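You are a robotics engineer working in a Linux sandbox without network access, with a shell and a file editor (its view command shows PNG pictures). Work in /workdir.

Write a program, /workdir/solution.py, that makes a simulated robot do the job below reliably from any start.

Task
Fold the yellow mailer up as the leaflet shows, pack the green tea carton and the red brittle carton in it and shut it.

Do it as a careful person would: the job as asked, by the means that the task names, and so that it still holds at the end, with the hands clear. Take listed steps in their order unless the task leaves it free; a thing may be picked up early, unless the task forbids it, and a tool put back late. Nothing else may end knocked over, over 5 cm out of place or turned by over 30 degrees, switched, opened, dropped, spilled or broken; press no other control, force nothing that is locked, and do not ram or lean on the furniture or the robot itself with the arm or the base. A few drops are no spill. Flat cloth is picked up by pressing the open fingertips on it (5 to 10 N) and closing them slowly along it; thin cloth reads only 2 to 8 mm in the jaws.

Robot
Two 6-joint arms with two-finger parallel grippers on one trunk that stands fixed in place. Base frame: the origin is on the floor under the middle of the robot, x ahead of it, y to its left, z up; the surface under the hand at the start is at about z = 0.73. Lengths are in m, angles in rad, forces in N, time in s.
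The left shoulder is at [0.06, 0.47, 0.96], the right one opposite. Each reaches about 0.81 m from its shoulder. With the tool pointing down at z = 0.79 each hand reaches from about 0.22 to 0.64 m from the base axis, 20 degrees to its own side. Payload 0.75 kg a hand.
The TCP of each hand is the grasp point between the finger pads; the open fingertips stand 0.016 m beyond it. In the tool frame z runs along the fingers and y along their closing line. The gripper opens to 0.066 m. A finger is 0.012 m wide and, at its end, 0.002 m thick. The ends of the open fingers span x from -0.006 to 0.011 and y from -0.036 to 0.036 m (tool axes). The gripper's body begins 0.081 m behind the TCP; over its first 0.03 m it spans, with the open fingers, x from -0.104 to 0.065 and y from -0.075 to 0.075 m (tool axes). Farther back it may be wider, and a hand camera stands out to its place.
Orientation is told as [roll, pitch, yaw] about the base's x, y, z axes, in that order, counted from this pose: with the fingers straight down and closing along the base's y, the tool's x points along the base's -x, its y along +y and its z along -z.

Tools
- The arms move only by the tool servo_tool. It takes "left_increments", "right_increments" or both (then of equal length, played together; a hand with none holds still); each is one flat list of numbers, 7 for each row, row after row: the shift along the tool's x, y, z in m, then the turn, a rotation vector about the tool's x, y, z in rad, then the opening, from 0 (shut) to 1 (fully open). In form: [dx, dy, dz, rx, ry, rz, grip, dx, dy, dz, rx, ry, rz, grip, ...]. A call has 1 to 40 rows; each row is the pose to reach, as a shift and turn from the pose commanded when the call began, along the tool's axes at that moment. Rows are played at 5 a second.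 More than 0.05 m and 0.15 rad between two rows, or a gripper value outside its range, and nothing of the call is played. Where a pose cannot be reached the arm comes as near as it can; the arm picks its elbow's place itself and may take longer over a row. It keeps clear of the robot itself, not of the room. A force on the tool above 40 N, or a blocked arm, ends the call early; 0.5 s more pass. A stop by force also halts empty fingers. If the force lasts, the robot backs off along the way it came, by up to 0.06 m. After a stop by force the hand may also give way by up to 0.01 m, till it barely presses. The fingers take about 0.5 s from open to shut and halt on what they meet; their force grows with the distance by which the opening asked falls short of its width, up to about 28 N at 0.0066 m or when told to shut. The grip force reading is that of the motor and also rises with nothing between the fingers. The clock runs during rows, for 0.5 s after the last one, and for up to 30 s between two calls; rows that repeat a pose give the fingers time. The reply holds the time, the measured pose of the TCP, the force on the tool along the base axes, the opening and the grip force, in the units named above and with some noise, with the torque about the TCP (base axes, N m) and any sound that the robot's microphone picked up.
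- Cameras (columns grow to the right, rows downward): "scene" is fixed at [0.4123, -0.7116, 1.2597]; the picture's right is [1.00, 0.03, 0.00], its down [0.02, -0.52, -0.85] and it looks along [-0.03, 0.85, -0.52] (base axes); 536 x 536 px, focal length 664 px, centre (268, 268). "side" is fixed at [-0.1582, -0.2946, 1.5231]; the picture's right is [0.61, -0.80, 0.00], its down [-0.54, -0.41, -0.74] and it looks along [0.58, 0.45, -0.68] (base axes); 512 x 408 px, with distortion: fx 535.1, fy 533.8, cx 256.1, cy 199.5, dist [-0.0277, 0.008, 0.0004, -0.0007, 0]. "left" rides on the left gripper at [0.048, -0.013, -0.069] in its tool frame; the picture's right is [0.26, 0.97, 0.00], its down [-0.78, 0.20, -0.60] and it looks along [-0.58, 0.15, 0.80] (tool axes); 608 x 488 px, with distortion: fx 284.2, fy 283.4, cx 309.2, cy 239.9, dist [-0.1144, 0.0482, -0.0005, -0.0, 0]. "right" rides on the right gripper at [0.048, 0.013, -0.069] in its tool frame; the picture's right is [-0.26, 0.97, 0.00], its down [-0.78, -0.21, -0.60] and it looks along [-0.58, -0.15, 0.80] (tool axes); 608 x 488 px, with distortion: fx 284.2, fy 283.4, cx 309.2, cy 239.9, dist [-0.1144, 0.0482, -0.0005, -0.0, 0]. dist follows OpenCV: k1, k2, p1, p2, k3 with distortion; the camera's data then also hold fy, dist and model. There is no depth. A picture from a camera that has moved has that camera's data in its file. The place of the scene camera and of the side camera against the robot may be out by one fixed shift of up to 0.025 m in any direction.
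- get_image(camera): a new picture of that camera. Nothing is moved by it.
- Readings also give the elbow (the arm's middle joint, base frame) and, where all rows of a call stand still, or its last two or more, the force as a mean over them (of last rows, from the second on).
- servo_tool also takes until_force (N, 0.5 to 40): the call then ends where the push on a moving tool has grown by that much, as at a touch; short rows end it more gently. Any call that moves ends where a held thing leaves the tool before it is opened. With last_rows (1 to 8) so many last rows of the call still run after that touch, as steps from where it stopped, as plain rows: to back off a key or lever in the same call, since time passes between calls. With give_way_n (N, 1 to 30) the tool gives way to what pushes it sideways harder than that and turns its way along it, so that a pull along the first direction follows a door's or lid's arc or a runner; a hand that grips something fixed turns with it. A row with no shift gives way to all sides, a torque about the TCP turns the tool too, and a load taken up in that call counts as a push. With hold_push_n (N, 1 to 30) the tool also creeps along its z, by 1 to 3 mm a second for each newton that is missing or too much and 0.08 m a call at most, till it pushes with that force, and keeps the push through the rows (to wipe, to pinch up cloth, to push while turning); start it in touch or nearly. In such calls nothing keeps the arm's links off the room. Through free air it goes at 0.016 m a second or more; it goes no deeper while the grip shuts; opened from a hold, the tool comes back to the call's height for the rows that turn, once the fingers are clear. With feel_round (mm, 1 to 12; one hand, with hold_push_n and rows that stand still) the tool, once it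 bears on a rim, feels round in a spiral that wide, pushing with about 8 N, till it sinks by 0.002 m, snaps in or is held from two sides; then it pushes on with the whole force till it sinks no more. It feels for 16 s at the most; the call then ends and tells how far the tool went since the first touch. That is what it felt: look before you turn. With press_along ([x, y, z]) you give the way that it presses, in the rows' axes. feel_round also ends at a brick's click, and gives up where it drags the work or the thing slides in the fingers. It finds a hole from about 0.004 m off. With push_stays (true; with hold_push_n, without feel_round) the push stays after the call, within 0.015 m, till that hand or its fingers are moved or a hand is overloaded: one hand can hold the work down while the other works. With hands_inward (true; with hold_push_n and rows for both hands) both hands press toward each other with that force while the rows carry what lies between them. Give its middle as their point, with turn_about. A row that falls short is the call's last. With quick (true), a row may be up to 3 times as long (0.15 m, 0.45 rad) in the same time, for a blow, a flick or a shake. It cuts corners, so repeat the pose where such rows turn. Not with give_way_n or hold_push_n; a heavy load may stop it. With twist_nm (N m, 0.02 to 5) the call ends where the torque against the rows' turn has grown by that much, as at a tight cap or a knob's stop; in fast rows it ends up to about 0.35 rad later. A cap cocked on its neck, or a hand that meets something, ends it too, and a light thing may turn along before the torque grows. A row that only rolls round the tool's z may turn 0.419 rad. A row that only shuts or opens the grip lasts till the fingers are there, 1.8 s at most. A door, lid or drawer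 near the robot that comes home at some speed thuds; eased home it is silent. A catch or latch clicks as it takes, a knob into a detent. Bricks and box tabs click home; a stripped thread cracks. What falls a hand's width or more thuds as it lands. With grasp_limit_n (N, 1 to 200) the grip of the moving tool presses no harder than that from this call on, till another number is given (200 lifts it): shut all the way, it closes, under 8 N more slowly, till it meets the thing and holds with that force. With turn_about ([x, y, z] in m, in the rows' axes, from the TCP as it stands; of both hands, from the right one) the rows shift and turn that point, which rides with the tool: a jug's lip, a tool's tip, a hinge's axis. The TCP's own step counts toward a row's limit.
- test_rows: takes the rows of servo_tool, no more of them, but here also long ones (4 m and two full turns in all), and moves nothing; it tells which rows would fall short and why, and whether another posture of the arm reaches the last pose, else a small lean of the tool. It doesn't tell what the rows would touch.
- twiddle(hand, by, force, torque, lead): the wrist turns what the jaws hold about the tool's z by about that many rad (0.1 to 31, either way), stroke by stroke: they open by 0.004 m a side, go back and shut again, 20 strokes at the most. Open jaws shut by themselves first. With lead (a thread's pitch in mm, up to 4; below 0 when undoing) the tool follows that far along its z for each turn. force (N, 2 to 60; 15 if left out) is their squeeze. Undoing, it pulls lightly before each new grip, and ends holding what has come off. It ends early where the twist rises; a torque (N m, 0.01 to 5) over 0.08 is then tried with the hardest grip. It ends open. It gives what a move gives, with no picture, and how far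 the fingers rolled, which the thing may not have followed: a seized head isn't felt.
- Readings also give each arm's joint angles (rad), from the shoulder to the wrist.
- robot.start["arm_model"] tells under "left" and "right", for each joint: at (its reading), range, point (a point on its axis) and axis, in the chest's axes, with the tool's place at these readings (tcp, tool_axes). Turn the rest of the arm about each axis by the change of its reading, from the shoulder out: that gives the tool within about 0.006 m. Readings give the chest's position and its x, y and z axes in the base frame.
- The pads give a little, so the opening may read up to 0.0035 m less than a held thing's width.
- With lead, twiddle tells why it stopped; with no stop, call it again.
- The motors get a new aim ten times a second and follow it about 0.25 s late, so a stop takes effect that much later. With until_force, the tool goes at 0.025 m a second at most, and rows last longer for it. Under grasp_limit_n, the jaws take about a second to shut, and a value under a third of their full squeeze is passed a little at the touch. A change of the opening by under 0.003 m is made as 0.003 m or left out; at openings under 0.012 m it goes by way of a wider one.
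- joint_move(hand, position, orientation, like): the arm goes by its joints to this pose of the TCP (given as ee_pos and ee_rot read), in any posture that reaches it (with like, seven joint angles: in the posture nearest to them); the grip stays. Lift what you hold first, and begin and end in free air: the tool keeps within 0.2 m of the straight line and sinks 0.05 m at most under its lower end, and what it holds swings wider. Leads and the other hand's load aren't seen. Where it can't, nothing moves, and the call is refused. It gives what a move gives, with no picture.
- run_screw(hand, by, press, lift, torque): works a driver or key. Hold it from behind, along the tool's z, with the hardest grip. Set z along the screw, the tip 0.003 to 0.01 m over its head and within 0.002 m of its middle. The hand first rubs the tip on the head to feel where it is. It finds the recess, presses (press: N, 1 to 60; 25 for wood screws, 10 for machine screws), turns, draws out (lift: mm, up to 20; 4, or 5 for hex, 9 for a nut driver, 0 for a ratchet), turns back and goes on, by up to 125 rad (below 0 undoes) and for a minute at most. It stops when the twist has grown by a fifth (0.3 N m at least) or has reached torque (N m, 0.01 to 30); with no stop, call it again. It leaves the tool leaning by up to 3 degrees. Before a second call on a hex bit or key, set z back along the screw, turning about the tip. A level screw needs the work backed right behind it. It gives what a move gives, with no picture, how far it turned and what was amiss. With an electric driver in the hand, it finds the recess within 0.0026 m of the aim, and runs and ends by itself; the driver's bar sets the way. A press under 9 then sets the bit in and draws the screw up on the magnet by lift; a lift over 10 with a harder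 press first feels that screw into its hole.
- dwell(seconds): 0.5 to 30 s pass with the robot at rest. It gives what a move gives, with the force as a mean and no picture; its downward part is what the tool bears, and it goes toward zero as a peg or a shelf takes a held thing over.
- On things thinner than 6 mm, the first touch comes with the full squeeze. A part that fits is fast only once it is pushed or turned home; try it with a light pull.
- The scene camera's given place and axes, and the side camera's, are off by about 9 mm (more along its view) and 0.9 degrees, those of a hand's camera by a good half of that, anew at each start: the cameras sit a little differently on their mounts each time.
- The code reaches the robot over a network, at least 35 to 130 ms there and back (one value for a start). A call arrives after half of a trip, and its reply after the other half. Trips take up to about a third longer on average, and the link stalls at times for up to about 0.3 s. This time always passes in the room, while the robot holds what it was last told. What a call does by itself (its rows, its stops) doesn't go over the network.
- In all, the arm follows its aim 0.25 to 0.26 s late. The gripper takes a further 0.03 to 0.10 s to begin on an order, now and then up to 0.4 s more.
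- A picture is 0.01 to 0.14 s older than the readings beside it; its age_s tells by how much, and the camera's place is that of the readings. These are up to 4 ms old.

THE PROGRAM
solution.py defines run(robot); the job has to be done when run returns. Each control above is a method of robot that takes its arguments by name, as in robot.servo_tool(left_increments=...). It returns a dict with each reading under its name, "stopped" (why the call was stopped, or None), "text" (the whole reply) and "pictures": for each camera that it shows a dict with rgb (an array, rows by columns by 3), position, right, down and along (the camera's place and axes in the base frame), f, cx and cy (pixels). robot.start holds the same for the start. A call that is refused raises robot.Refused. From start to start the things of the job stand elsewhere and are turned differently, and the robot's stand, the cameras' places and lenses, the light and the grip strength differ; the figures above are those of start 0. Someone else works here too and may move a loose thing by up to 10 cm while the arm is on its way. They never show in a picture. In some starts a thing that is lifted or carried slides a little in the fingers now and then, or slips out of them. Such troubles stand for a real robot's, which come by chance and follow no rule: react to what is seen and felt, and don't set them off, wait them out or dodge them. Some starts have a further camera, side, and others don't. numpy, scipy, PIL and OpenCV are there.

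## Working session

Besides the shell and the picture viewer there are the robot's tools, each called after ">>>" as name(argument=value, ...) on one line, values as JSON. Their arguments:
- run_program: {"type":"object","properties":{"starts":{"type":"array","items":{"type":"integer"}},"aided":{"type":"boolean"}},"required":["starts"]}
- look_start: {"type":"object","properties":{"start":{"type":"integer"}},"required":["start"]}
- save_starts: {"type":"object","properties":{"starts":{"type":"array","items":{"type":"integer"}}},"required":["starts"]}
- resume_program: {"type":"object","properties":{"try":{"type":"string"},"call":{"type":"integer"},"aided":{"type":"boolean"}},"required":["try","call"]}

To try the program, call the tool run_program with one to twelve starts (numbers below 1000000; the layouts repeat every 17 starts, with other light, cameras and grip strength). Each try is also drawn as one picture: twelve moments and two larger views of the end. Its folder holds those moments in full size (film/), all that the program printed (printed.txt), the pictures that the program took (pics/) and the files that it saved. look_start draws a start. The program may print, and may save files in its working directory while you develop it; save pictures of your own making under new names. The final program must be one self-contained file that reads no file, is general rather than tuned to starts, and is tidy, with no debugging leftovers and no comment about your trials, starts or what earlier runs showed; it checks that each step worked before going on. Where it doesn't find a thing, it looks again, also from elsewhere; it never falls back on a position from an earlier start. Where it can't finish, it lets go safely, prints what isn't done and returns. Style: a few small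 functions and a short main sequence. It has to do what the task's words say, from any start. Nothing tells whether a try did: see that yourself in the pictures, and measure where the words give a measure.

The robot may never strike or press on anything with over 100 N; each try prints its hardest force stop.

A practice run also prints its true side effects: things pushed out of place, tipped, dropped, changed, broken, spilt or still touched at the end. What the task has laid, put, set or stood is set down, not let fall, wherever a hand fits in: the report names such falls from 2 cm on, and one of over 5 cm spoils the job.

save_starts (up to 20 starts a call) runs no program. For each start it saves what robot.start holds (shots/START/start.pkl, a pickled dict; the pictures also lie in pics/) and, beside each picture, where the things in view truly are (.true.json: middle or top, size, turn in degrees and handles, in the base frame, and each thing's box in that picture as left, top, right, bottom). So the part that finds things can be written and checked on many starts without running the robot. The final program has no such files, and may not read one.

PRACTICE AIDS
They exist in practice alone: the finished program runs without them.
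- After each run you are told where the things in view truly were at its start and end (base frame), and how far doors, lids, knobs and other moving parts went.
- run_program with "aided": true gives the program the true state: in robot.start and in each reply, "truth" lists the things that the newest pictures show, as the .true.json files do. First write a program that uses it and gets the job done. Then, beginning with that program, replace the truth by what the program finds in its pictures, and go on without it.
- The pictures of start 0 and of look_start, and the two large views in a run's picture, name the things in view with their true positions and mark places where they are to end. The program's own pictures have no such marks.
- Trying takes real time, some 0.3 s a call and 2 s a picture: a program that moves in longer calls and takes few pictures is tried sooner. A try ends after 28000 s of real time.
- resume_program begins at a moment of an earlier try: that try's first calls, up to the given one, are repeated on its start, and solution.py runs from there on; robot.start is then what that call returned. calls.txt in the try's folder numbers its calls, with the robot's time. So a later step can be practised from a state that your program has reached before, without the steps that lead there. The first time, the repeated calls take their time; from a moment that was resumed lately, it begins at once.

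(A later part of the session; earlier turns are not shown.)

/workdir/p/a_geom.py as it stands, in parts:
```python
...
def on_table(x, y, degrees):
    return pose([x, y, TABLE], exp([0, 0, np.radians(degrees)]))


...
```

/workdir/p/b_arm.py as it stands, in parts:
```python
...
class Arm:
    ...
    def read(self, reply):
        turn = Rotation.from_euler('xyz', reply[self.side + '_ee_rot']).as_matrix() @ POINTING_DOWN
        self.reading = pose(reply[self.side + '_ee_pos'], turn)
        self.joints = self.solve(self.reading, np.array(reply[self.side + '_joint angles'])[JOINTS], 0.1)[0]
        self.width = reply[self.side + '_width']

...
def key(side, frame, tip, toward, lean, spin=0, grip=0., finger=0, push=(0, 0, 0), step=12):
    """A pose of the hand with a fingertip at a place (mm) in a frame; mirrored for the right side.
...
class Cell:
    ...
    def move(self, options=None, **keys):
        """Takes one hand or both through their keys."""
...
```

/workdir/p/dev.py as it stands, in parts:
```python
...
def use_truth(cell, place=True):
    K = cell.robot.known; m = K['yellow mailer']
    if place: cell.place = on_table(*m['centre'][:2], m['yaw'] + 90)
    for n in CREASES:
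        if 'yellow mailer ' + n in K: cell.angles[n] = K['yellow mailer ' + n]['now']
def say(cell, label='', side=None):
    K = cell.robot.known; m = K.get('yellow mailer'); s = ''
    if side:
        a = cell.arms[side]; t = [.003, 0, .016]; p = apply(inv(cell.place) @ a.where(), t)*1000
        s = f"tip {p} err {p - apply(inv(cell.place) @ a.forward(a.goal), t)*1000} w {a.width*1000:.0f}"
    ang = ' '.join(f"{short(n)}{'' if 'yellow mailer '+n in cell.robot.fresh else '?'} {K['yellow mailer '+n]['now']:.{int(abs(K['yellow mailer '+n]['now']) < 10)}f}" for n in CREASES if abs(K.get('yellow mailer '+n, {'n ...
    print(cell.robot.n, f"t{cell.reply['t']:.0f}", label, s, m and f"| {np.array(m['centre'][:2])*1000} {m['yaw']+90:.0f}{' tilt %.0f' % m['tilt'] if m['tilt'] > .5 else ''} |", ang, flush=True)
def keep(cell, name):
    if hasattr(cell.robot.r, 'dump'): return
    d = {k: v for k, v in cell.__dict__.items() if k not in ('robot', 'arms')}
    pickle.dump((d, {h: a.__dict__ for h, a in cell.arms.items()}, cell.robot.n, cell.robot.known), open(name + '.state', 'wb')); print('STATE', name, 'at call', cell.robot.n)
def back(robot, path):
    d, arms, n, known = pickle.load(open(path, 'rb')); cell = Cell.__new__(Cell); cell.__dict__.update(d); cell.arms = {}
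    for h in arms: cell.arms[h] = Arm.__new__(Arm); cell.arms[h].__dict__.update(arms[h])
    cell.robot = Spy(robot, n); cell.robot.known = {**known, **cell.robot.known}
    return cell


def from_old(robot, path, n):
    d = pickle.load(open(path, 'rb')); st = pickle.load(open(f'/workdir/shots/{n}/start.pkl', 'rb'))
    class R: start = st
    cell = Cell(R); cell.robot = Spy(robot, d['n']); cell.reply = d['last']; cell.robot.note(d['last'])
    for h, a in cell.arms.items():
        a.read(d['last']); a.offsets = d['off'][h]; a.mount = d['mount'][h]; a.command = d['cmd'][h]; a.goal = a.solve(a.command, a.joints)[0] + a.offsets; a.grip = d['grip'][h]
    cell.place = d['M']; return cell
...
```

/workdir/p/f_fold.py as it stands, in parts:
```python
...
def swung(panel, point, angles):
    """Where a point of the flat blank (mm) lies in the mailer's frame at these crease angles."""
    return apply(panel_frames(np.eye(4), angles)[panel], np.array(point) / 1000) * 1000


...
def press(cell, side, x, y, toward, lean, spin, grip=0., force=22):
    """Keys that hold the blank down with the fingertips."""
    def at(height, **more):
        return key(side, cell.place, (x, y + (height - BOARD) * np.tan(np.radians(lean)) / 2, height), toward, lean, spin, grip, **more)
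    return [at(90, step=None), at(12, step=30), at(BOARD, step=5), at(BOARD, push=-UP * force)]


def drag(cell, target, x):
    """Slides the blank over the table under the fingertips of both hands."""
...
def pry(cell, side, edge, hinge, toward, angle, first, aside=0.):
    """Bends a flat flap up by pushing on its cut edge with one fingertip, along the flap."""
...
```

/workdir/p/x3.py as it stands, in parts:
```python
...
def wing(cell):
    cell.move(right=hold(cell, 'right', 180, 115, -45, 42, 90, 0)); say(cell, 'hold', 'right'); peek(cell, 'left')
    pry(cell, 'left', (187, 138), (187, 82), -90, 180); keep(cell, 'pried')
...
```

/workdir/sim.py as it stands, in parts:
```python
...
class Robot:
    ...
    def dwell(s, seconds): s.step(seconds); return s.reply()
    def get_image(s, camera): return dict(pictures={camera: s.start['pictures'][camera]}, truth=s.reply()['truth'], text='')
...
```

```bash
cd /workdir && cat runs/019_start9/printed.txt; cat runs/019_start9/calls.txt | tail -30 | cut -c1-200; ls runs/019_start9 runs/019_start9/film runs/019_start9/pics; cat mont.py
```

```text
19 t26 dragged  | [330.  92.] 2 | 
20 t32 hold tip [ 179.8 -112.5    5.9] err [-0.2  2.5  3.3] w 0 | [331.  92.] 2 | 
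21 t36 in tip [186.2 104.7   3. ] err [-0.8 -0.9  0.7] w 66 | [331.  92.] 2 | 
22 t39 up tip [185.7  96.2  37.5] err [-1.3  6.1 -8.5] w 66 | [330.  92.] 2 | LLW 34 RBE 0.9 ROW 0.8
23 t40 extra 10 tip [186.   92.5  43.6] err [-1.  10.1 -9.7] w 66 | [330.  92.] 2 | LLW 41 RBE 0.9 ROW 0.8
27 t41 wing  | [330.  92.] 2 | LLW 17 RBE 0.9 ROW 0.8
29 t51 hold tip [-33.6 -69.2   7.4] err [1.4 0.8 4.8] w 0 | [331.  93.] 2 | LLW 17 RFE 0.6 RBE 0.9 ROW 0.6
34 t63 lid  | [337.  90.] -2 | BW 46 lid? 4.7 LLW 18 RFE 1.0 RBE 0.9 ROW 0.5
Traceback (most recent call last):
  File "solution.py", line 491, in run
    cell = from_old(robot, '/workdir/runs/006_start9/cal.state', 9); s1(cell); s2(cell); assert cell.angles['back wall'] > 60; s3(cell); assert cell.angles['front wall'] > 10; s4(cell)
                                                                                                ^^^^^^^^^^^^^^^^^^^^^^^^^^^^^
AssertionError
5 6.8 s servo_tool
6 6.8 s get_image
7 6.9 s get_image
8 11.7 s servo_tool
9 11.8 s get_image
10 11.9 s get_image
11 15.8 s servo_tool
12 15.8 s get_image
13 15.9 s get_image
14 19.2 s servo_tool
15 19.3 s get_image
16 19.4 s get_image
17 20.8 s servo_tool
18 26.4 s servo_tool
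19 26.4 s get_image
20 32.0 s servo_tool
21 36.0 s servo_tool
22 38.7 s servo_tool
23 39.9 s servo_tool
24 41.2 s servo_tool
25 41.3 s get_image
26 41.3 s get_image
27 41.4 s get_image
28 50.0 s servo_tool
29 50.9 s servo_tool
30 59.5 s servo_tool
31 62.6 s servo_tool
32 62.7 s get_image
33 62.7 s get_image
34 62.8 s get_image
runs/019_start9:
calls.txt
film
film.png
pics
printed.txt
solution.py

runs/019_start9/film:
00_19s.png
01_26s.png
02_26s.png
03_26s.png
04_32s.png
05_39s.png
06_41s.png
07_50s.png
08_59s.png
09_59s.png
10_63s.png
11_63s.png

runs/019_start9/pics:
021_right.json
021_right.png
025_scene.json
025_scene.png
033_scene.json
033_scene.png
034_left.json
034_left.png
035_right.json
035_right.png
042_scene.json
042_scene.png
043_left.json
043_left.png
044_right.json
044_right.png
import sys, cv2, numpy as np
def mont(ims, cols, scale=1.0, labels=None):
    h=max(i.shape[0] for i in ims); w=max(i.shape[1] for i in ims)
    rows=(len(ims)+cols-1)//cols
    M=np.zeros((rows*h,cols*w,3),np.uint8)
    for k,i in enumerate(ims):
        i=i.copy()
        if labels: cv2.putText(i,str(labels[k]),(5,25),0,0.7,(0,255,255),2)
        M[k//cols*h:k//cols*h+i.shape[0],k%cols*w:k%cols*w+i.shape[1]]=i
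    if scale!=1: M=cv2.resize(M,None,fx=scale,fy=scale,interpolation=cv2.INTER_AREA if scale<1 else cv2.INTER_CUBIC)
    return M
if __name__=='__main__':
    out,cols,scale=sys.argv[1],int(sys.argv[2]),float(sys.argv[3])
    fs=sys.argv[4:]
    cv2.imwrite(out,mont([cv2.imread(f) for f in fs],cols,scale,['/'.join(f.split('/')[-3:])[-28:] for f in fs]))
```

```bash
cd /workdir && cat sim.py rep.py
```

```text
"Own rough replica of the cell, for designing motions."
import sys, pickle, numpy as np, mujoco, cv2
sys.path.insert(0, '/workdir/src')
from kin import *
from geo import start as load_start, truth as load_truth
from mont import mont
TH = 2.6
def rect(x0, x1, y0, y1): return [(x0, y0), (x1, y0), (x1, y1), (x0, y1)]
def sym(P): return P + [(x, -y) for x, y in P]
PAN = {'base': (None, None, None, 0, rect(-56.5, 56.5, -93.2, 93.2)),
       'front wall': ('base', (-56.5, 0), (0, 1, 0), 180, rect(-121, -56.5, -90, 90)),
       'back wall': ('base', (56.5, 0), (0, -1, 0), 180, rect(56.5, 121.5, -90, 90)),
       'lid': ('back wall', (121.5, 0), (0, -1, 0), 164, rect(121.5, 231.4, -82, 82)),
       'tuck flap': ('lid', (231.4, 0), (0, -1, 0), 155, sym([(231.4, 77.5), (269, 77.5), (279.5, 74.7), (287.2, 67), (290, 56.5)]))}
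for side, s in (('left', 1), ('right', -1)):
    f = lambda P, m=1: [(m*x, s*y) for x, y in P]; ear = [(60, 90), (60, 138), (63, 142), (104, 142), (117, 117), (119, 90)]
    PAN[side+' front ear'] = ('front wall', (0, s*90), (s, 0, 0), 59, f(ear, -1))
    PAN[side+' back ear'] = ('back wall', (0, s*90), (s, 0, 0), 59, f(ear))
    PAN[side+' outer wall'] = ('base', (0, s*93.2), (s, 0, 0), 113, f(rect(-57.5, 57.5, 93.2, 158.3)))
    PAN[side+' wall top'] = (side+' outer wall', (0, s*158.3), (s, 0, 0), 108, f(rect(-53.8, 53.8, 158.3, 165)))
    PAN[side+' inner wall'] = (side+' wall top', (0, s*165), (s, 0, 0), 108, f([(-53.8, 165), (53.8, 165), (51, 228.4), (-51, 228.4)]))
    PAN[side+' lid wing'] = ('lid', (0, s*82), (s, 0, 0), 99, f([(124.6, 82), (127.5, 95), (134.6, 108), (147.8, 122), (170, 138), (205, 138), (224, 83)]))
KP = np.array([100, 265, 227, 40, 80, 20.]); FR = np.array([.006, .011, .007, .003, .002, .004]); BI = np.array([0, -.007, .002, 0, 0, 0])
S = lambda v: ' '.join(f'{x:.6g}' for x in np.ravel(v))
def quat(R): return np.roll(Rot.from_matrix(R).as_quat(), 1)
FINGER = [(x, y, 16-h) for x, y, h in [(-1.7, 0, 0), (8.7, 0, 0), (-1.7, 2, 0), (8.7, 2, 0), (-28, 4.6, 60), (28.5, 4.6, 58), (-26, 24, 52), (26, 24, 52), (-28, 25.5, 62), (28.5, 25.5, 62),
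          (-20, 6, 82), (20, 6, 82), (-20, 25.5, 82), (20, 25.5, 82), (-20, 6, 97), (20, 6, 97), (-20, 25.5, 97), (20, 25.5, 97)]]
def build(st, th, kc, mu, M=None):
    A = []; W = []; ACT = []; EQ = []; EX = []
    def panel(n):
        par, o, ax, L, P = PAN[n]; V = [(x, y, z) for x, y in P for z in (0, TH)]
        A.append(f'<mesh name="{n}" vertex="{S(np.array(V)/1000)}"/>'); k = kc*L/1000*57.3
        if par: j = f'<joint name="{n}" pos="{S(np.r_[o, TH/2]/1000)}" axis="{S(ax)}" stiffness="{3*k}" damping="{k*0.03}" armature="2e-5" range="-1.5 3.1"/>'; pq = ''
        else: j = '<freejoint name="base"/>'; pq = f'pos="{S(M[:3, 3])}" quat="{S(quat(M[:3, :3]))}"'
        return f'<body name="{n}" {pq}>{j}<geom name="{n}" type="mesh" mesh="{n}" density="173" friction="0.38" rgba="0.9 0.72 0.2 1"/>' + ''.join(panel(c) for c in PAN if PAN[c][0] == n) + '</body>'
    W.append(panel('base'))
    for side, s in (('left', 1), ('right', -1)):
        EX += [(side+' outer wall', side+' inner wall')]
        EQ.append(f'<connect name="{side} tab" site1="{side} tab" site2="{side} slot" active="false" solref="0.01 1"/>')
        W[0] = W[0].replace(f'<geom name="{side} inner wall"', f'<site name="{side} tab" pos="0 {s*.2284} .0013"/><geom name="{side} inner wall"').replace('<geom name="base"', f'<site name="{side} slot" pos="0 {s*.0865} .003"/><geom name="base"')
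    for n, size, m, col in (('green tea carton', (.0525, .022, .0095), .045, '0.1 0.5 0.3'), ('red brittle carton', (.055, .021, .0085), .075, '0.7 0.1 0.1')):
        t = th[n]; W.append(f'<body name="{n}" pos="{S([*t["centre"][:2], .73+size[2]])}" quat="{S(quat(exp([0, 0, np.radians(t["yaw"])])))}"><freejoint name="{n}"/><geom name="{n}" type="box" size="{S(size)}" mass="{m}" friction="0.38" rgba="{col} 1"/></body>')
    for f in (1, -1): A.append(f'<mesh name="finger{f}" vertex="{S(np.array(FINGER)*[1, f, 1]/1000)}"/>')
    for h in ('left', 'right'):
        k = Kin(st, h); x = ''; ct = 2 if h == 'left' else 4; col = '0.35 0.35 0.5 1' if h == 'left' else '0.5 0.35 0.35 1'
        G = lambda n, t: f'<geom name="{h} {n}" {t} rgba="{col}" friction="{mu}" priority="1" mass="0.02" contype="{ct}" conaffinity="{7-ct}"/>'
        cap = lambda n, a, b, r: G(n, f'type="capsule" fromto="{S(a)} {S(b)}" size="{r}"')
        box = lambda n, x0, x1, y0, y1, h0, h1: G(n, f'type="box" pos="{S(np.array([x0+x1, y0+y1, 32-h0-h1])/2000)}" size="{S(np.array([x1-x0, y1-y0, h1-h0])/2000)}"')
        for i in range(6):
            x += f'<body name="{h}{i}" gravcomp="1"><inertial pos="{S(k.pt[min(i+1, 5)])}" mass="{[.8, .6, .3, .3, .15, .3][i]}" diaginertia=".001 .001 .001"/><joint name="{h}{i}" pos="{S(k.pt[i])}" axis="{S(k.ax[i])}" ref="{k.at[i]}" frictionloss="{FR[i]*KP[i]}" damping="{KP[i]*0.09}" armature="{KP[i]*0.002}" solreffriction="0.004 1" solimpfriction="0.99 0.999 0.001"/>'
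            ACT.append(f'<position name="{h}{i}" joint="{h}{i}" kp="{KP[i]}"/>')
            if i == 1: x += cap('upper', k.pt[1], k.pt[2], .03)
            if i == 3: x += cap('fore', k.pt[2], k.pt[4], .03)
        sy = -13 if h == 'left' else 13
        x += f'<body name="{h} tool" pos="{S(k.T0[:3, 3])}" quat="{S(quat(k.T0[:3, :3]))}" gravcomp="1">' + box('rail', -28, 28, -75, 75, 97, 115) + box('motor', -35, 15, -20, 20, 115, 200) + box('block', -112, -35, -22, 22, 113, 155) + box('cam', 28, 65, sy-12, sy+12, 85, 110)
        for f in (1, -1): x += f'<body name="{h} f{f}" gravcomp="1"><joint name="{h} f{f}" type="slide" axis="0 {f} 0" range="0 0.033" damping="30" armature="0.3"/>' + G(f'finger{f}', f'type="mesh" mesh="finger{f}"') + '</body>'
        EQ.append(f'<joint joint1="{h} f1" joint2="{h} f-1" solref="0.004 1" solimp="0.99 0.999 0.001"/>'); EX.append((f'{h} f1', f'{h} f-1'))
        ACT.append(f'<position name="{h} grip" joint="{h} f1" kp="17000" forcerange="-56 56"/>')
        W.append(x + '</body>'*7)
    return f'''<mujoco><compiler angle="radian"/><option timestep="0.002" integrator="implicitfast" cone="elliptic" impratio="20"/>
<default><geom solref="0.004 1" solimp="0.98 0.995 0.001"/></default><asset>{"".join(A)}</asset>
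<worldbody><geom name="table" type="plane" pos="0 0 0.73" size="2 2 .1" friction="0.38" rgba="0.45 0.3 0.22 1"/><geom name="shelf" type="box" pos="0.02 0 0.815" size="0.14 0.6 0.018" rgba=".3 .3 .3 1"/>{"".join(W)}</worldbody>
<contact>{"".join(f'<exclude body1="{a}" body2="{b}"/>' for a, b in EX)}</contact><equality>{"".join(EQ)}</equality><actuator>{"".join(ACT)}</actuator></mujoco>'''
class Refused(Exception): pass
class Robot:
    Refused = Refused
    def __init__(s, n=9, kc=0.018, mu=1.0, yld=23.5, place=None):
        st = load_start(n); th = load_truth(n); t = th['yellow mailer']; s.yld = np.radians(yld)
        place = place or (*t['centre'][:2], t['yaw']+90)
        s.m = m = mujoco.MjModel.from_xml_string(build(st, th, kc, mu, pose([*place[:2], .73], exp([0, 0, np.radians(place[2])])))); s.d = d = mujoco.MjData(m)
        s.kin = {h: Kin(st, h) for h in ('left', 'right')}; s.names = [n for n in PAN if n != 'base']
        s.ci = np.array([m.joint(n).qposadr[0] for n in s.names]); s.qi = {h: np.array([m.joint(f'{h}{i}').qposadr[0] for i in range(6)]) for h in s.kin}
        s.ai = {h: m.actuator(h+'0').id for h in s.kin}; s.cmd = {}; s.aim = {}; s.f = {}; s.g = {}; s.gf = {}
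        for h, k in s.kin.items():
            s.aim[h] = k.at.copy(); s.f[h] = k.at.copy(); s.cmd[h] = k.T0; s.g[h] = 1.; s.gf[h] = 1.
            d.joint(h+' f1').qpos = d.joint(h+' f-1').qpos = .033
        s.rest = np.zeros((2, len(s.ci))); s.frames = []; s.every = None; s.hits = {}; s.views = [(-150, 35), (-90, 5), (180, 10)]; s.calls = 0
        s.step(0.3); s.start = dict(st, **s.reply())
    def step(s, dt):
        m, d = s.m, s.d
        for _ in range(round(dt/0.01)):
            for h in s.kin:
                s.f[h] += (s.aim[h]-s.f[h])*0.08; d.ctrl[s.ai[h]:s.ai[h]+6] = s.f[h]-BI
                s.gf[h] += np.clip(s.g[h]-s.gf[h], -.02, .02); d.ctrl[s.ai[h]+6] = s.gf[h]*.033 - (.003 if s.gf[h] < 1e-6 else 0)
            q = d.qpos[s.ci]; s.rest = np.clip(s.rest, q-[[s.yld], [.0105]], q+[[s.yld], [.0105]]); m.qpos_spring[s.ci] = (s.rest[0]+2*s.rest[1])/3
            mujoco.mj_step(m, d, 5)
            for h in s.kin:
                e = m.equality(h+' tab').id
                if not d.eq_active[e] and np.linalg.norm(d.site(h+' tab').xpos-d.site(h+' slot').xpos) < .0015: d.eq_active[e] = 1; print('   click', h)
        f = np.zeros(6)
        for i, (a, b) in enumerate(d.contact.geom):
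            na, nb = m.geom(a).name, m.geom(b).name; arm = [n.split()[-1] in ('upper', 'fore', 'rail', 'motor', 'block', 'cam', 'finger1', 'finger-1') for n in (na, nb)]
            if any(arm): mujoco.mj_contactForce(m, d, i, f); key = f'{na}/{nb}'; s.hits[key] = max(s.hits.get(key, 0), f[0])
        if s.every and d.time >= s.next: s.snap(); s.next = d.time + s.every - 1e-6
    def film(s, every): s.every = every; s.next = s.d.time
    def snap(s): s.frames.append((s.d.time, s.d.qpos.copy()))
    def T(s, n): b = s.d.body(n); return pose(b.xpos, b.xmat.reshape(3, 3))
    def angles(s): return dict(zip(s.names, np.degrees(s.d.qpos[s.ci])))
    def reply(s):
        d = s.d; r = dict(t=d.time, stopped=None, text='')
        for h, k in s.kin.items():
            q = d.qpos[s.qi[h]]; T = k.fk(q); r[h+'_ee_pos'] = T[:3, 3]; r[h+'_ee_rot'] = to_rpy(T[:3, :3]); r[h+'_joint angles'] = np.insert(q, 2, 0)
            r[h+'_width'] = float(2*d.joint(h+' f1').qpos[0]); r[h+'_finger_force'] = abs(d.actuator(h+' grip').force[0])/2
            r[h+'_contact_force'] = (-np.linalg.pinv(k.jac(q).T) @ (KP*(s.f[h]-BI-q)))[:3].round(1)
        def ent(n, name, c):
            T = s.T(n); return dict(name=name, centre=(T @ np.r_[c, 1])[:3], yaw=np.degrees(np.arctan2(T[1, 0], T[0, 0])), tilt=np.degrees(np.arccos(min(1, T[2, 2]))))
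        r['truth'] = [ent('base', 'yellow mailer', [0, 0, .0013])] + [ent(n, n, [0, 0, 0]) for n in ('green tea carton', 'red brittle carton')]
        r['truth'][0]['yaw'] -= 90
        r['truth'] += [dict(name='yellow mailer '+n, now=a) for n, a in s.angles().items()]
        return r
    def servo_tool(s, left_increments=None, right_increments=None, grasp_limit_n=None, **kw):
        R = {h: np.reshape(r, (-1, 7)) for h, r in (('left', left_increments), ('right', right_increments)) if r is not None}; s.calls += 1
        for h, r in R.items():
            if len(r) > 40: raise Refused('rows')
            P = [np.eye(4)] + [pose(x[:3], exp(x[3:6])) for x in r]
            for a, b in zip(P, P[1:]):
                e = diff(a, b); roll = np.linalg.norm((inv(a) @ b)[:2, 2]) < 1e-4 and np.linalg.norm(e[:3]) < 1e-4
                if np.linalg.norm(e[:3]) > .05 or np.linalg.norm(e[3:]) > (.419 if roll else .15): raise Refused(f'step {e}')
            if grasp_limit_n: s.m.actuator(h+' grip').forcerange = np.array([-2, 2])*min(28, grasp_limit_n)
        C = dict(s.cmd)
        for i in range(len(next(iter(R.values())))):
            Q = {}
            for h, r in R.items():
                s.cmd[h] = C[h] @ pose(r[i, :3], exp(r[i, 3:6])); Q[h], e = s.kin[h].ik(s.cmd[h], s.aim[h]); s.g[h] = r[i, 6]
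                if e > 1e-3: print('   SHORT', h, i, e)
            for w in (.5, 1):
                for h in R: s.aim[h] = s.aim[h] + (Q[h]-s.aim[h])*w
                s.step(.1)
        for _ in range(6): s.step(.1)
        return s.reply()
    def dwell(s, seconds): s.step(seconds); return s.reply()
    def get_image(s, camera): return dict(pictures={camera: s.start['pictures'][camera]}, truth=s.reply()['truth'], text='')
    def dump(s):
        return pickle.dumps((s.d.qpos.copy(), s.d.qvel.copy(), s.d.time, s.d.eq_active.copy(), s.rest, s.m.actuator_forcerange.copy(), s.cmd, s.aim, s.f, s.g, s.gf))
    def load(s, x):
        s.d.qpos[:], s.d.qvel[:], s.d.time, s.d.eq_active[:], s.rest, s.m.actuator_forcerange[:], s.cmd, s.aim, s.f, s.g, s.gf = pickle.loads(x); mujoco.mj_forward(s.m, s.d); s.start = dict(s.start, **s.reply())
    def render(s, qpos, az, el, n=300, span=0.26, centre=(0, 0, 0.09)):
        m = s.m; d = mujoco.MjData(m); d.qpos[:] = qpos; mujoco.mj_kinematics(m, d); az, el = np.radians([az, el])
        u = np.array([np.cos(az)*np.cos(el), np.sin(az)*np.cos(el), np.sin(el)]); r = np.array([-np.sin(az), np.cos(az), 0]); up = np.cross(u, r)
        c = d.body('base').xpos*[1, 1, 0] + [0, 0, .73] + centre; Z = np.full((n, n), -9.); im = np.full((n, n, 3), (60, 75, 105), 'u1'); ID = np.zeros((n, n), int); k = 0
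        Y, X = np.mgrid[:n, :n]
        for g in range(2, m.ngeom):
            V, F = hull(m, g); P = (V @ d.geom_xmat[g].reshape(3, 3).T + d.geom_xpos[g] - c) @ np.c_[r, -up, u]*(n/2/span) + [n/2, n/2, 0]
            for f in F:
                p = P[f]; nn = np.cross(p[1]-p[0], p[2]-p[0]); nn /= np.linalg.norm(nn)+1e-12
                if nn[2] > -1e-3: continue
                x0, y0 = np.clip(p[:, :2].min(0), 0, n).astype(int); x1, y1 = np.clip(p[:, :2].max(0)+2, 0, n).astype(int)
                if x1 <= x0 or y1 <= y0: continue
                mk = np.zeros((y1-y0, x1-x0), 'u1'); cv2.fillConvexPoly(mk, ((p[:, :2]-[x0, y0])*16).astype('i4'), 1, shift=4); sl = np.s_[y0:y1, x0:x1]
                z = np.clip(p[0, 2] - (nn[0]*(X[sl]-p[0, 0]) + nn[1]*(Y[sl]-p[0, 1]))/nn[2], p[:, 2].min(), p[:, 2].max())/1000; w = (mk > 0) & (z > Z[sl])
                Z[sl][w] = z[w]; ID[sl][w] = g; im[sl][w] = 255*m.geom_rgba[g, 2::-1]*(0.55+0.45*abs(nn @ [.35, .55, .76]))
        im[(ID != np.roll(ID, 1, 0)) | (ID != np.roll(ID, 1, 1))] //= 2
        return im
    def sheet(s, out='v/s.png', views=None, cols=6, n=300, k=12, **kw):
        fr = s.frames if len(s.frames) <= k else [s.frames[i] for i in np.linspace(0, len(s.frames)-1, k).astype(int)]; views = views or s.views; ims = []; lab = []
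        for a in range(0, len(fr), cols):
            for v in views:
                row = fr[a:a+cols]; ims += [s.render(q, *v, n=n, **kw) for t, q in row] + [np.zeros((n, n, 3), 'u1')]*(cols-len(row)); lab += [f'{t:.1f}' for t, q in row] + ['']*(cols-len(row))
        cv2.imwrite('/workdir/'+out, mont(ims, cols, 1, lab))
_H = {}
def hull(m, g):
    from scipy.spatial import ConvexHull
    if g not in _H:
        t, z = m.geom_type[g], m.geom_size[g]
        if t == 7: i = m.geom_dataid[g]; V = m.mesh_vert[m.mesh_vertadr[i]:][:m.mesh_vertnum[i]].astype(float)
        elif t == 6: V = np.array([(a, b, c) for a in (-1, 1) for b in (-1, 1) for c in (-1, 1)])*z
        else: V = np.array([(z[0]*np.cos(a), z[0]*np.sin(a), c*(z[1]+z[0]*.7)) for a in np.arange(8)*np.pi/4 for c in (-1, 1)])
        H = ConvexHull(V); F = [f if np.cross(V[f[1]]-V[f[0]], V[f[2]]-V[f[0]]) @ e[:3] > 0 else f[::-1] for f, e in zip(H.simplices, H.equations)]; _H[g] = V, F
    return _H[g]
if __name__ == '__main__':
    import time; t = time.time(); r = Robot(); print(time.time()-t); r.step(3); print(time.time()-t, r.d.ncon); r.snap(); r.sheet(cols=1, n=400, span=.4); print(time.time()-t, r.reply()['truth'][:4])
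"replica harness: python3 rep.py experiment.py 'code'"
import sim, sys, glob
for f in sorted(glob.glob('/workdir/p/[a-w]_*.py')) + ['/workdir/p/dev.py', sys.argv[1]]: exec(compile(open(f).read(), f, 'exec'))
def new(n=9, **k):
    global r, cell
    r = sim.Robot(n, **k); cell = Cell(Spy(r)); use_truth(cell); return cell
def save(name): pickle.dump((r.dump(), {h: a.__dict__ for h, a in cell.arms.items()}, {k: v for k, v in cell.__dict__.items() if k not in ('robot', 'arms')}), open(f'/workdir/v/{name}.rep', 'wb'))
def load(name, **k):
    new(**k); x, arms, d = pickle.load(open(f'/workdir/v/{name}.rep', 'rb')); r.load(x); cell.__dict__.update(d); cell.robot.note(r.start)
    for h in arms: cell.arms[h].__dict__.update(arms[h])
    return cell
sheet = {}
try: exec(sys.argv[2])
finally:
    if r.frames: r.sheet(**sheet)
    else: cv2.imwrite('/workdir/v/s.png', np.zeros((8, 8, 3), 'u1'))
    print({k: round(float(v), 1) for k, v in r.hits.items()})
```

```bash
cd /workdir && R=runs/019_start9; python3 mont.py v/a.png 3 0.9 $R/film/07_50s.png $R/film/08_59s.png $R/film/10_63s.png $R/pics/042_scene.png $R/pics/043_left.png $R/pics/044_right.png; python3 -c "
import cv2; print(cv2.imread('v/a.png').shape)"; nproc; free -g
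```

```text
(965, 1728, 3)
2
               total        used        free      shared  buff/cache   available
Mem:               3           0           3           0           0           3
Swap:              0           0           0
```

View /workdir/v/a.png

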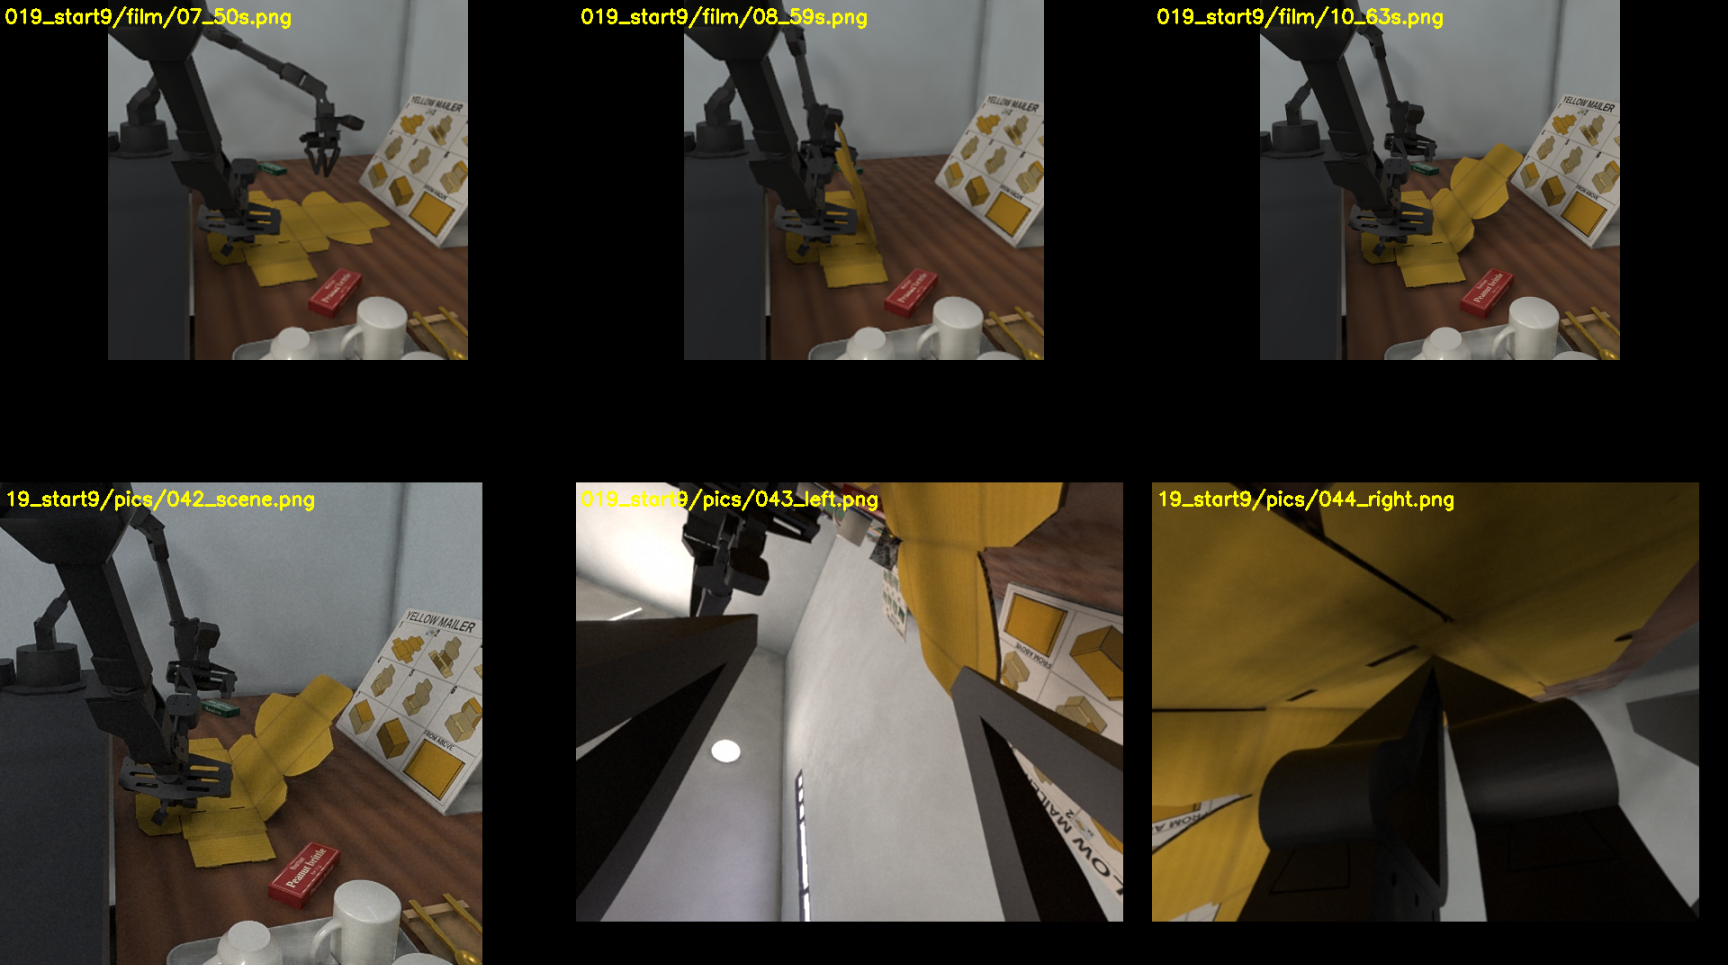

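```bash
cd /workdir
cat > p/x5.py <<'E'


def look(cell, label='look', cams=('scene',), place=True):
    for c in cams: cell.robot.get_image(camera=c)
    use_truth(cell, place); say(cell, label)
def run(robot):
    cell = back(robot, '/workdir/runs/019_start9/wing.state')
    def at(turn, z=0., step=12, shift=(0, 0, 0), r=45):
        tip = swung('left lid wing', (187, 82 + r, z), {'left lid wing': turn})
        return key('left', cell.place, tip + shift, -90, np.interp(turn, (100, 170), (52, 20)), 180, 1, 1, step=step)
    cell.move(left=[at(0, 40, None, (0, 45, 0)), at(0, 3, 20, (0, 25, 0)), at(0, 3)])
    now = 10
    for goal, wait in ((65, 0), (95, 0), (95, 4), (125, 0), (150, 0), (175, 0)):
        cell.move(left=[at(t) for t in np.linspace(now, goal, 7)])
        look(cell, f'at {goal}', place=False)
        if wait: cell.robot.dwell(seconds=wait); look(cell, 'dwelt', place=False)
        now = max(10, goal - 75)
        cell.move(left=[at(t) for t in np.linspace(goal, now, 7)])
        look(cell, 'rest', place=False)
    cell.robot.dwell(seconds=10); look(cell, 'later', place=False)
E
./mkp p/x5.py
```

```text
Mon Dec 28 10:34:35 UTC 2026
```

>>> resume_program(try="019_start9", call=29, aided=true)

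```text
start 9: the program crashed; ended at 51 s after 0 calls; force stops 0; side effects: gift box is still touched; picture: runs/020_start9/film.png
truly, at the start (base frame, m): yellow mailer middle [0.336, 0.109, 0.731], turned -79.0 degrees; green tea carton middle [0.443, 0.508, 0.739], turned 117.0 degrees; yellow mailer inside top [0.34, 0.11, 0.733], turned -79.0 degrees; red brittle carton middle [0.402, -0.184, 0.738], turned 43.0 degrees; yellow mailer right front ear middle [0.272, -0.02, 0.731], turned to -0.0 degrees (shut 90.0, open 0.0); yellow mailer right outer wall middle [0.361, -0.014, 0.731], turned to -0.0 degrees (shut 90.0, open 0.0); yellow mailer front wall middle [0.249, 0.093, 0.731], turned to 0.0 degrees (shut 90.0, open 0.0); yellow mailer right wall top middle [0.367, -0.049, 0.731], turned to 0.0 degrees (shut 90.0, open 0.0); yellow mailer right inner wall middle [0.374, -0.084, 0.731], turned to 0.0 degrees (shut 90.0, open 0.0); yellow mailer right back ear middle [0.444, 0.013, 0.731], turned to 0.0 degrees (shut 90.0, open 0.0); yellow mailer back wall middle [0.424, 0.127, 0.731], turned to -0.0 degrees (shut 90.0, open 0.0); yellow mailer left front ear middle [0.228, 0.206, 0.731], turned to -0.0 degrees (shut 90.0, open 0.0); yellow mailer left inner wall middle [0.299, 0.303, 0.731], turned to 0.0 degrees (shut 90.0, open 0.0); yellow mailer left outer wall middle [0.312, 0.233, 0.731], turned to -0.0 degrees (shut 90.0, open 0.0); yellow mailer left wall top middle [0.305, 0.268, 0.731], turned to 0.0 degrees (shut 90.0, open 0.0); yellow mailer right lid wing middle [0.53, 0.039, 0.731], turned to 0.0 degrees (shut 90.0, open 0.0)
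truly, at the end (base frame, m): yellow mailer middle [0.331, 0.093, 0.731], turned -88.0 degrees; green tea carton middle [0.443, 0.508, 0.739], turned 117.0 degrees; yellow mailer inside top [0.335, 0.093, 0.733], turned -88.0 degrees; red brittle carton middle [0.402, -0.184, 0.738], turned 43.0 degrees; yellow mailer right front ear middle [0.246, -0.025, 0.732], turned to 0.6 degrees (shut 90.0, open 0.0); yellow mailer right outer wall middle [0.334, -0.033, 0.732], turned to 0.6 degrees (shut 90.0, open 0.0); yellow mailer left lid wing middle [0.504, 0.203, 0.738], turned to 16.6 degrees (shut 90.0, open 0.0); yellow mailer front wall middle [0.242, 0.09, 0.732], turned to 0.0 degrees (shut 90.0, open 0.0); yellow mailer right wall top middle [0.336, -0.069, 0.732], turned to 0.1 degrees (shut 90.0, open 0.0); yellow mailer right inner wall middle [0.337, -0.104, 0.733], turned to -0.0 degrees (shut 90.0, open 0.0); yellow mailer left back ear middle [0.415, 0.211, 0.732], turned to 0.0 degrees (shut 90.0, open 0.0); yellow mailer right back ear middle [0.422, -0.019, 0.732], turned to 0.9 degrees (shut 90.0, open 0.0); yellow mailer lid middle [0.507, 0.098, 0.732], turned to 0.0 degrees (shut 90.0, open 0.0); yellow mailer back wall middle [0.42, 0.096, 0.732], turned to -0.0 degrees (shut 90.0, open 0.0); yellow mailer tuck flap middle [0.591, 0.101, 0.732], turned to 0.0 degrees (shut 90.0, open 0.0); yellow mailer left front ear middle [0.239, 0.205, 0.732], turned to 0.0 degrees (shut 90.0, open 0.0)
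truly, parts that move: yellow mailer right front ear turns from 90 (shut) to 0 (open) degrees: -0 at the start, -0 to 0.6 on the way, 0.6 at the end; yellow mailer right outer wall turns from 90 (shut) to 0 (open) degrees: -0 at the start, -0 to 0.8 on the way, 0.6 at the end; yellow mailer front wall turns from 90 (shut) to 0 (open) degrees: 0 at the start, 0 to 0 on the way, 0 at the end; yellow mailer right wall top turns from 90 (shut) to 0 (open) degrees: 0 at the start, 0 to 0.1 on the way, 0.1 at the end; yellow mailer right inner wall turns from 90 (shut) to 0 (open) degrees: 0 at the start, 0 to 0 on the way, -0 at the end; yellow mailer right back ear turns from 90 (shut) to 0 (open) degrees: 0 at the start, 0 to 0.9 on the way, 0.9 at the end; yellow mailer back wall turns from 90 (shut) to 0 (open) degrees: -0 at the start, -0 to -0 on the way, -0 at the end; yellow mailer left front ear turns from 90 (shut) to 0 (open) degrees: -0 at the start, -0 to -0 on the way, 0 at the end
Traceback (most recent call last):
  File "solution.py", line 467, in run
    cell = back(robot, '/workdir/runs/019_start9/wing.state')
  File "solution.py", line 445, in back
    d, arms, n, known = pickle.load(open(path, 'rb')); cell = Cell.__new__(Cell); cell.__dict__.update(d); cell.arms = {}
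                                    ~~~~^^^^^^^^^^^^
FileNotFoundError: [Errno 2] No such file or directory: '/workdir/runs/019_start9/wing.state'
```

```bash
cd /workdir && sed -i "s/if hasattr(cell.robot.r, 'dump'): return/if 'dump' in dir(type(cell.robot.r)): return/" p/dev.py && python3 - <<'E'
s=open('/workdir/p/x5.py').read()
s=s.replace("""    cell = back(robot, '/workdir/runs/019_start9/wing.state')
""","""    cell = from_old(robot, '/workdir/runs/006_start9/cal.state', 9)
    drag(cell, on_table(0.33, 0.09, 0), 25); look(cell, 'dragged')
    cell.move(right=press(cell, 'right', 180, 115, -60, 38, 90)); say(cell, 'hold', 'right')
    pry(cell, 'left', (187, 138), (187, 82), -90, 44, 7); look(cell, 'wing', ('scene', 'left')); keep(cell, 'wing')
""")
open('/workdir/p/x5.py','w').write(s)
E
./mkp p/x5.py
```

```text
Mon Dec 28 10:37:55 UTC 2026
```

>>> resume_program(try="006_start9", call=16, aided=true)

```text
start 9: the program ran to its end; ended at 90 s after 39 calls; force stops 0; side effects: gift box right dust is still touched; gift box left dust is still touched; picture: runs/021_start9/film.png
truly, at the start (base frame, m): yellow mailer middle [0.336, 0.109, 0.731], turned -79.0 degrees; green tea carton middle [0.443, 0.508, 0.739], turned 117.0 degrees; yellow mailer inside top [0.34, 0.11, 0.733], turned -79.0 degrees; red brittle carton middle [0.402, -0.184, 0.738], turned 43.0 degrees; yellow mailer right front ear middle [0.272, -0.02, 0.731], turned to -0.0 degrees (shut 90.0, open 0.0); yellow mailer right outer wall middle [0.361, -0.014, 0.731], turned to -0.0 degrees (shut 90.0, open 0.0); yellow mailer front wall middle [0.249, 0.093, 0.731], turned to 0.0 degrees (shut 90.0, open 0.0); yellow mailer right wall top middle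 [0.367, -0.049, 0.731], turned to 0.0 degrees (shut 90.0, open 0.0); yellow mailer right inner wall middle [0.374, -0.084, 0.731], turned to 0.0 degrees (shut 90.0, open 0.0); yellow mailer right back ear middle [0.444, 0.013, 0.731], turned to 0.0 degrees (shut 90.0, open 0.0); yellow mailer back wall middle [0.424, 0.127, 0.731], turned to -0.0 degrees (shut 90.0, open 0.0); yellow mailer left front ear middle [0.228, 0.206, 0.731], turned to -0.0 degrees (shut 90.0, open 0.0); yellow mailer left inner wall middle [0.299, 0.303, 0.731], turned to 0.0 degrees (shut 90.0, open 0.0); yellow mailer left outer wall middle [0.312, 0.233, 0.731], turned to -0.0 degrees (shut 90.0, open 0.0); yellow mailer left wall top middle [0.305, 0.268, 0.731], turned to 0.0 degrees (shut 90.0, open 0.0); yellow mailer right lid wing middle [0.53, 0.039, 0.731], turned to 0.0 degrees (shut 90.0, open 0.0)
truly, at the end (base frame, m): yellow mailer middle [0.33, 0.092, 0.732], turned -88.0 degrees; green tea carton middle [0.443, 0.508, 0.739], turned 117.0 degrees; yellow mailer inside top [0.334, 0.092, 0.733], turned -88.0 degrees; red brittle carton middle [0.402, -0.184, 0.738], turned 43.0 degrees; yellow mailer right lid wing middle [0.51, -0.008, 0.731], turned to -0.0 degrees (shut 90.0, open 0.0); yellow mailer left lid wing middle [0.504, 0.176, 0.755], turned to 99.6 degrees (shut 90.0, open 0.0); yellow mailer right back ear middle [0.422, -0.02, 0.732], turned to 1.4 degrees (shut 90.0, open 0.0); yellow mailer lid middle [0.507, 0.098, 0.731], turned to 0.1 degrees (shut 90.0, open 0.0); yellow mailer tuck flap middle [0.59, 0.1, 0.732], turned to 0.0 degrees (shut 90.0, open 0.0); yellow mailer left back ear middle [0.414, 0.21, 0.732], turned to 0.0 degrees (shut 90.0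, open 0.0); yellow mailer back wall middle [0.42, 0.095, 0.732], turned to -0.1 degrees (shut 90.0, open 0.0); yellow mailer right outer wall middle [0.335, -0.034, 0.732], turned to 0.7 degrees (shut 90.0, open 0.0); yellow mailer right wall top middle [0.336, -0.07, 0.732], turned to 0.1 degrees (shut 90.0, open 0.0); yellow mailer right inner wall middle [0.337, -0.105, 0.733], turned to -0.0 degrees (shut 90.0, open 0.0); yellow mailer left outer wall middle [0.326, 0.218, 0.732], turned to -0.0 degrees (shut 90.0, open 0.0); yellow mailer left wall top middle [0.325, 0.254, 0.732], turned to 0.1 degrees (shut 90.0, open 0.0)
truly, parts that move: yellow mailer right front ear turns from 90 (shut) to 0 (open) degrees: -0 at the start, -0 to -0 on the way, 0 at the end; yellow mailer right outer wall turns from 90 (shut) to 0 (open) degrees: -0 at the start, -0 to 1.6 on the way, 0.7 at the end; yellow mailer front wall turns from 90 (shut) to 0 (open) degrees: 0 at the start, 0 to 0 on the way, 0 at the end; yellow mailer right wall top turns from 90 (shut) to 0 (open) degrees: 0 at the start, 0 to 0.1 on the way, 0.1 at the end; yellow mailer right inner wall turns from 90 (shut) to 0 (open) degrees: 0 at the start, 0 to 0 on the way, -0 at the end; yellow mailer right back ear turns from 90 (shut) to 0 (open) degrees: 0 at the start, 0 to 1.7 on the way, 1.4 at the end; yellow mailer back wall turns from 90 (shut) to 0 (open) degrees: -0 at the start, -0.1 to -0 on the way, -0.1 at the end; yellow mailer left front ear turns from 90 (shut) to 0 (open) degrees: -0 at the start, -0 to -0 on the way, 0 at the end
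19 t26 dragged  | [330.  92.] 2 | 
20 t32 hold tip [ 179.5 -112.9    6. ] err [-0.5  2.1  3.4] w 0 | [330.  92.] 2 | 
21 t36 in tip [186.8 105.7   2.9] err [-0.2  0.1  0.6] w 66 | [330.  92.] 2 | 
22 t39 up tip [185.8  95.8  37.4] err [-1.2  5.7 -8.6] w 66 | [330.  92.] 2 | LLW 34 RBE 1.2 ROW 0.8
23 t40 extra 10 tip [185.9  90.3  45.3] err [-1.   7.8 -8. ] w 66 | [330.  92.] 2 | LLW 43 RBE 1.2 ROW 0.8
26 t41 wing  | [330.  92.] 2 | LLW 17 RBE 1.2 ROW 0.8
STATE wing at call 26
29 t46 at 65  | [330.  92.] 2 tilt 2 | LLW 48 RBE 1.7 ROW 1.6 RLW 1.5
31 t48 rest  | [330.  92.] 2 | LLW 22 RBE 1.4 ROW 0.8
33 t50 at 95  | [330.  92.] 2 tilt 1 | LLW 88 RBE 1.6 ROW 1.0 RLW 0.9
35 t52 rest  | [330.  92.] 2 | LLW 43 RBE 1.4 ROW 0.8
37 t54 at 95  | [330.  92.] 2 | LLW 90 RBE 1.4 ROW 0.8
39 t54 dwelt  | [330.  92.] 2 | LLW 91 RBE 1.4 ROW 0.8
41 t61 rest  | [330.  92.] 2 | LLW 51 RBE 1.4 ROW 0.7
43 t64 at 125  | [330.  92.] 2 | LLW 122 RBE 1.4 ROW 0.7
45 t67 rest  | [330.  92.] 2 | LLW 62 RBE 1.4 ROW 0.7
47 t70 at 150  | [330.  92.] 2 | LLW 149 RBE 1.4 ROW 0.7
49 t73 rest  | [330.  92.] 2 | LLW 78 RBE 1.4 ROW 0.7
51 t76 at 175  | [330.  92.] 2 | LLW 172 RBE 1.4 ROW 0.7
53 t79 rest  | [330.  92.] 2 | LLW 100 RBE 1.4 ROW 0.7
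55 t79 later  | [330.  92.] 2 | LLW 100 RBE 1.4 ROW 0.7
```

```bash
cd /workdir
cat > p/x5.py <<'E'


def look(cell, label='look', cams=('scene',), place=True):
    for c in cams: cell.robot.get_image(camera=c)
    use_truth(cell, place); say(cell, label)
def run(robot):
    cell = back(robot, '/workdir/runs/021_start9/wing.state')
    def at(turn, z=0., step=12, shift=(0, 0, 0), r=45):
        tip = swung('left lid wing', (187, 82 + r, z), {'left lid wing': turn})
        return key('left', cell.place, tip + shift, -90, np.interp(turn, (100, 170), (52, 20)), 180, 1, 1, step=step)
    cell.move(left=[at(0, 40, None, (0, 45, 0)), at(0, 3, 20, (0, 25, 0)), at(0, 3)])
    now = 10
    for goal, wait in ((105, 0), (105, 0), (105, 3), (105, 10), (105, 25), (178, 0), (178, 5)):
        cell.move(left=[at(t, step=20) for t in np.linspace(now, goal, 7)])
        if wait: cell.robot.dwell(seconds=wait)
        look(cell, f'at {goal} {wait}', place=False)
        now = 25 if goal < 150 else 55
        cell.move(left=[at(t, step=20) for t in np.linspace(goal, now, 7)])
        look(cell, 'rest', place=False)
        if wait in (25, 5): cell.robot.dwell(seconds=10); look(cell, 'later', place=False)
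E
./mkp p/x5.py
```

```text
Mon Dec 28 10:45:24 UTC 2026
```

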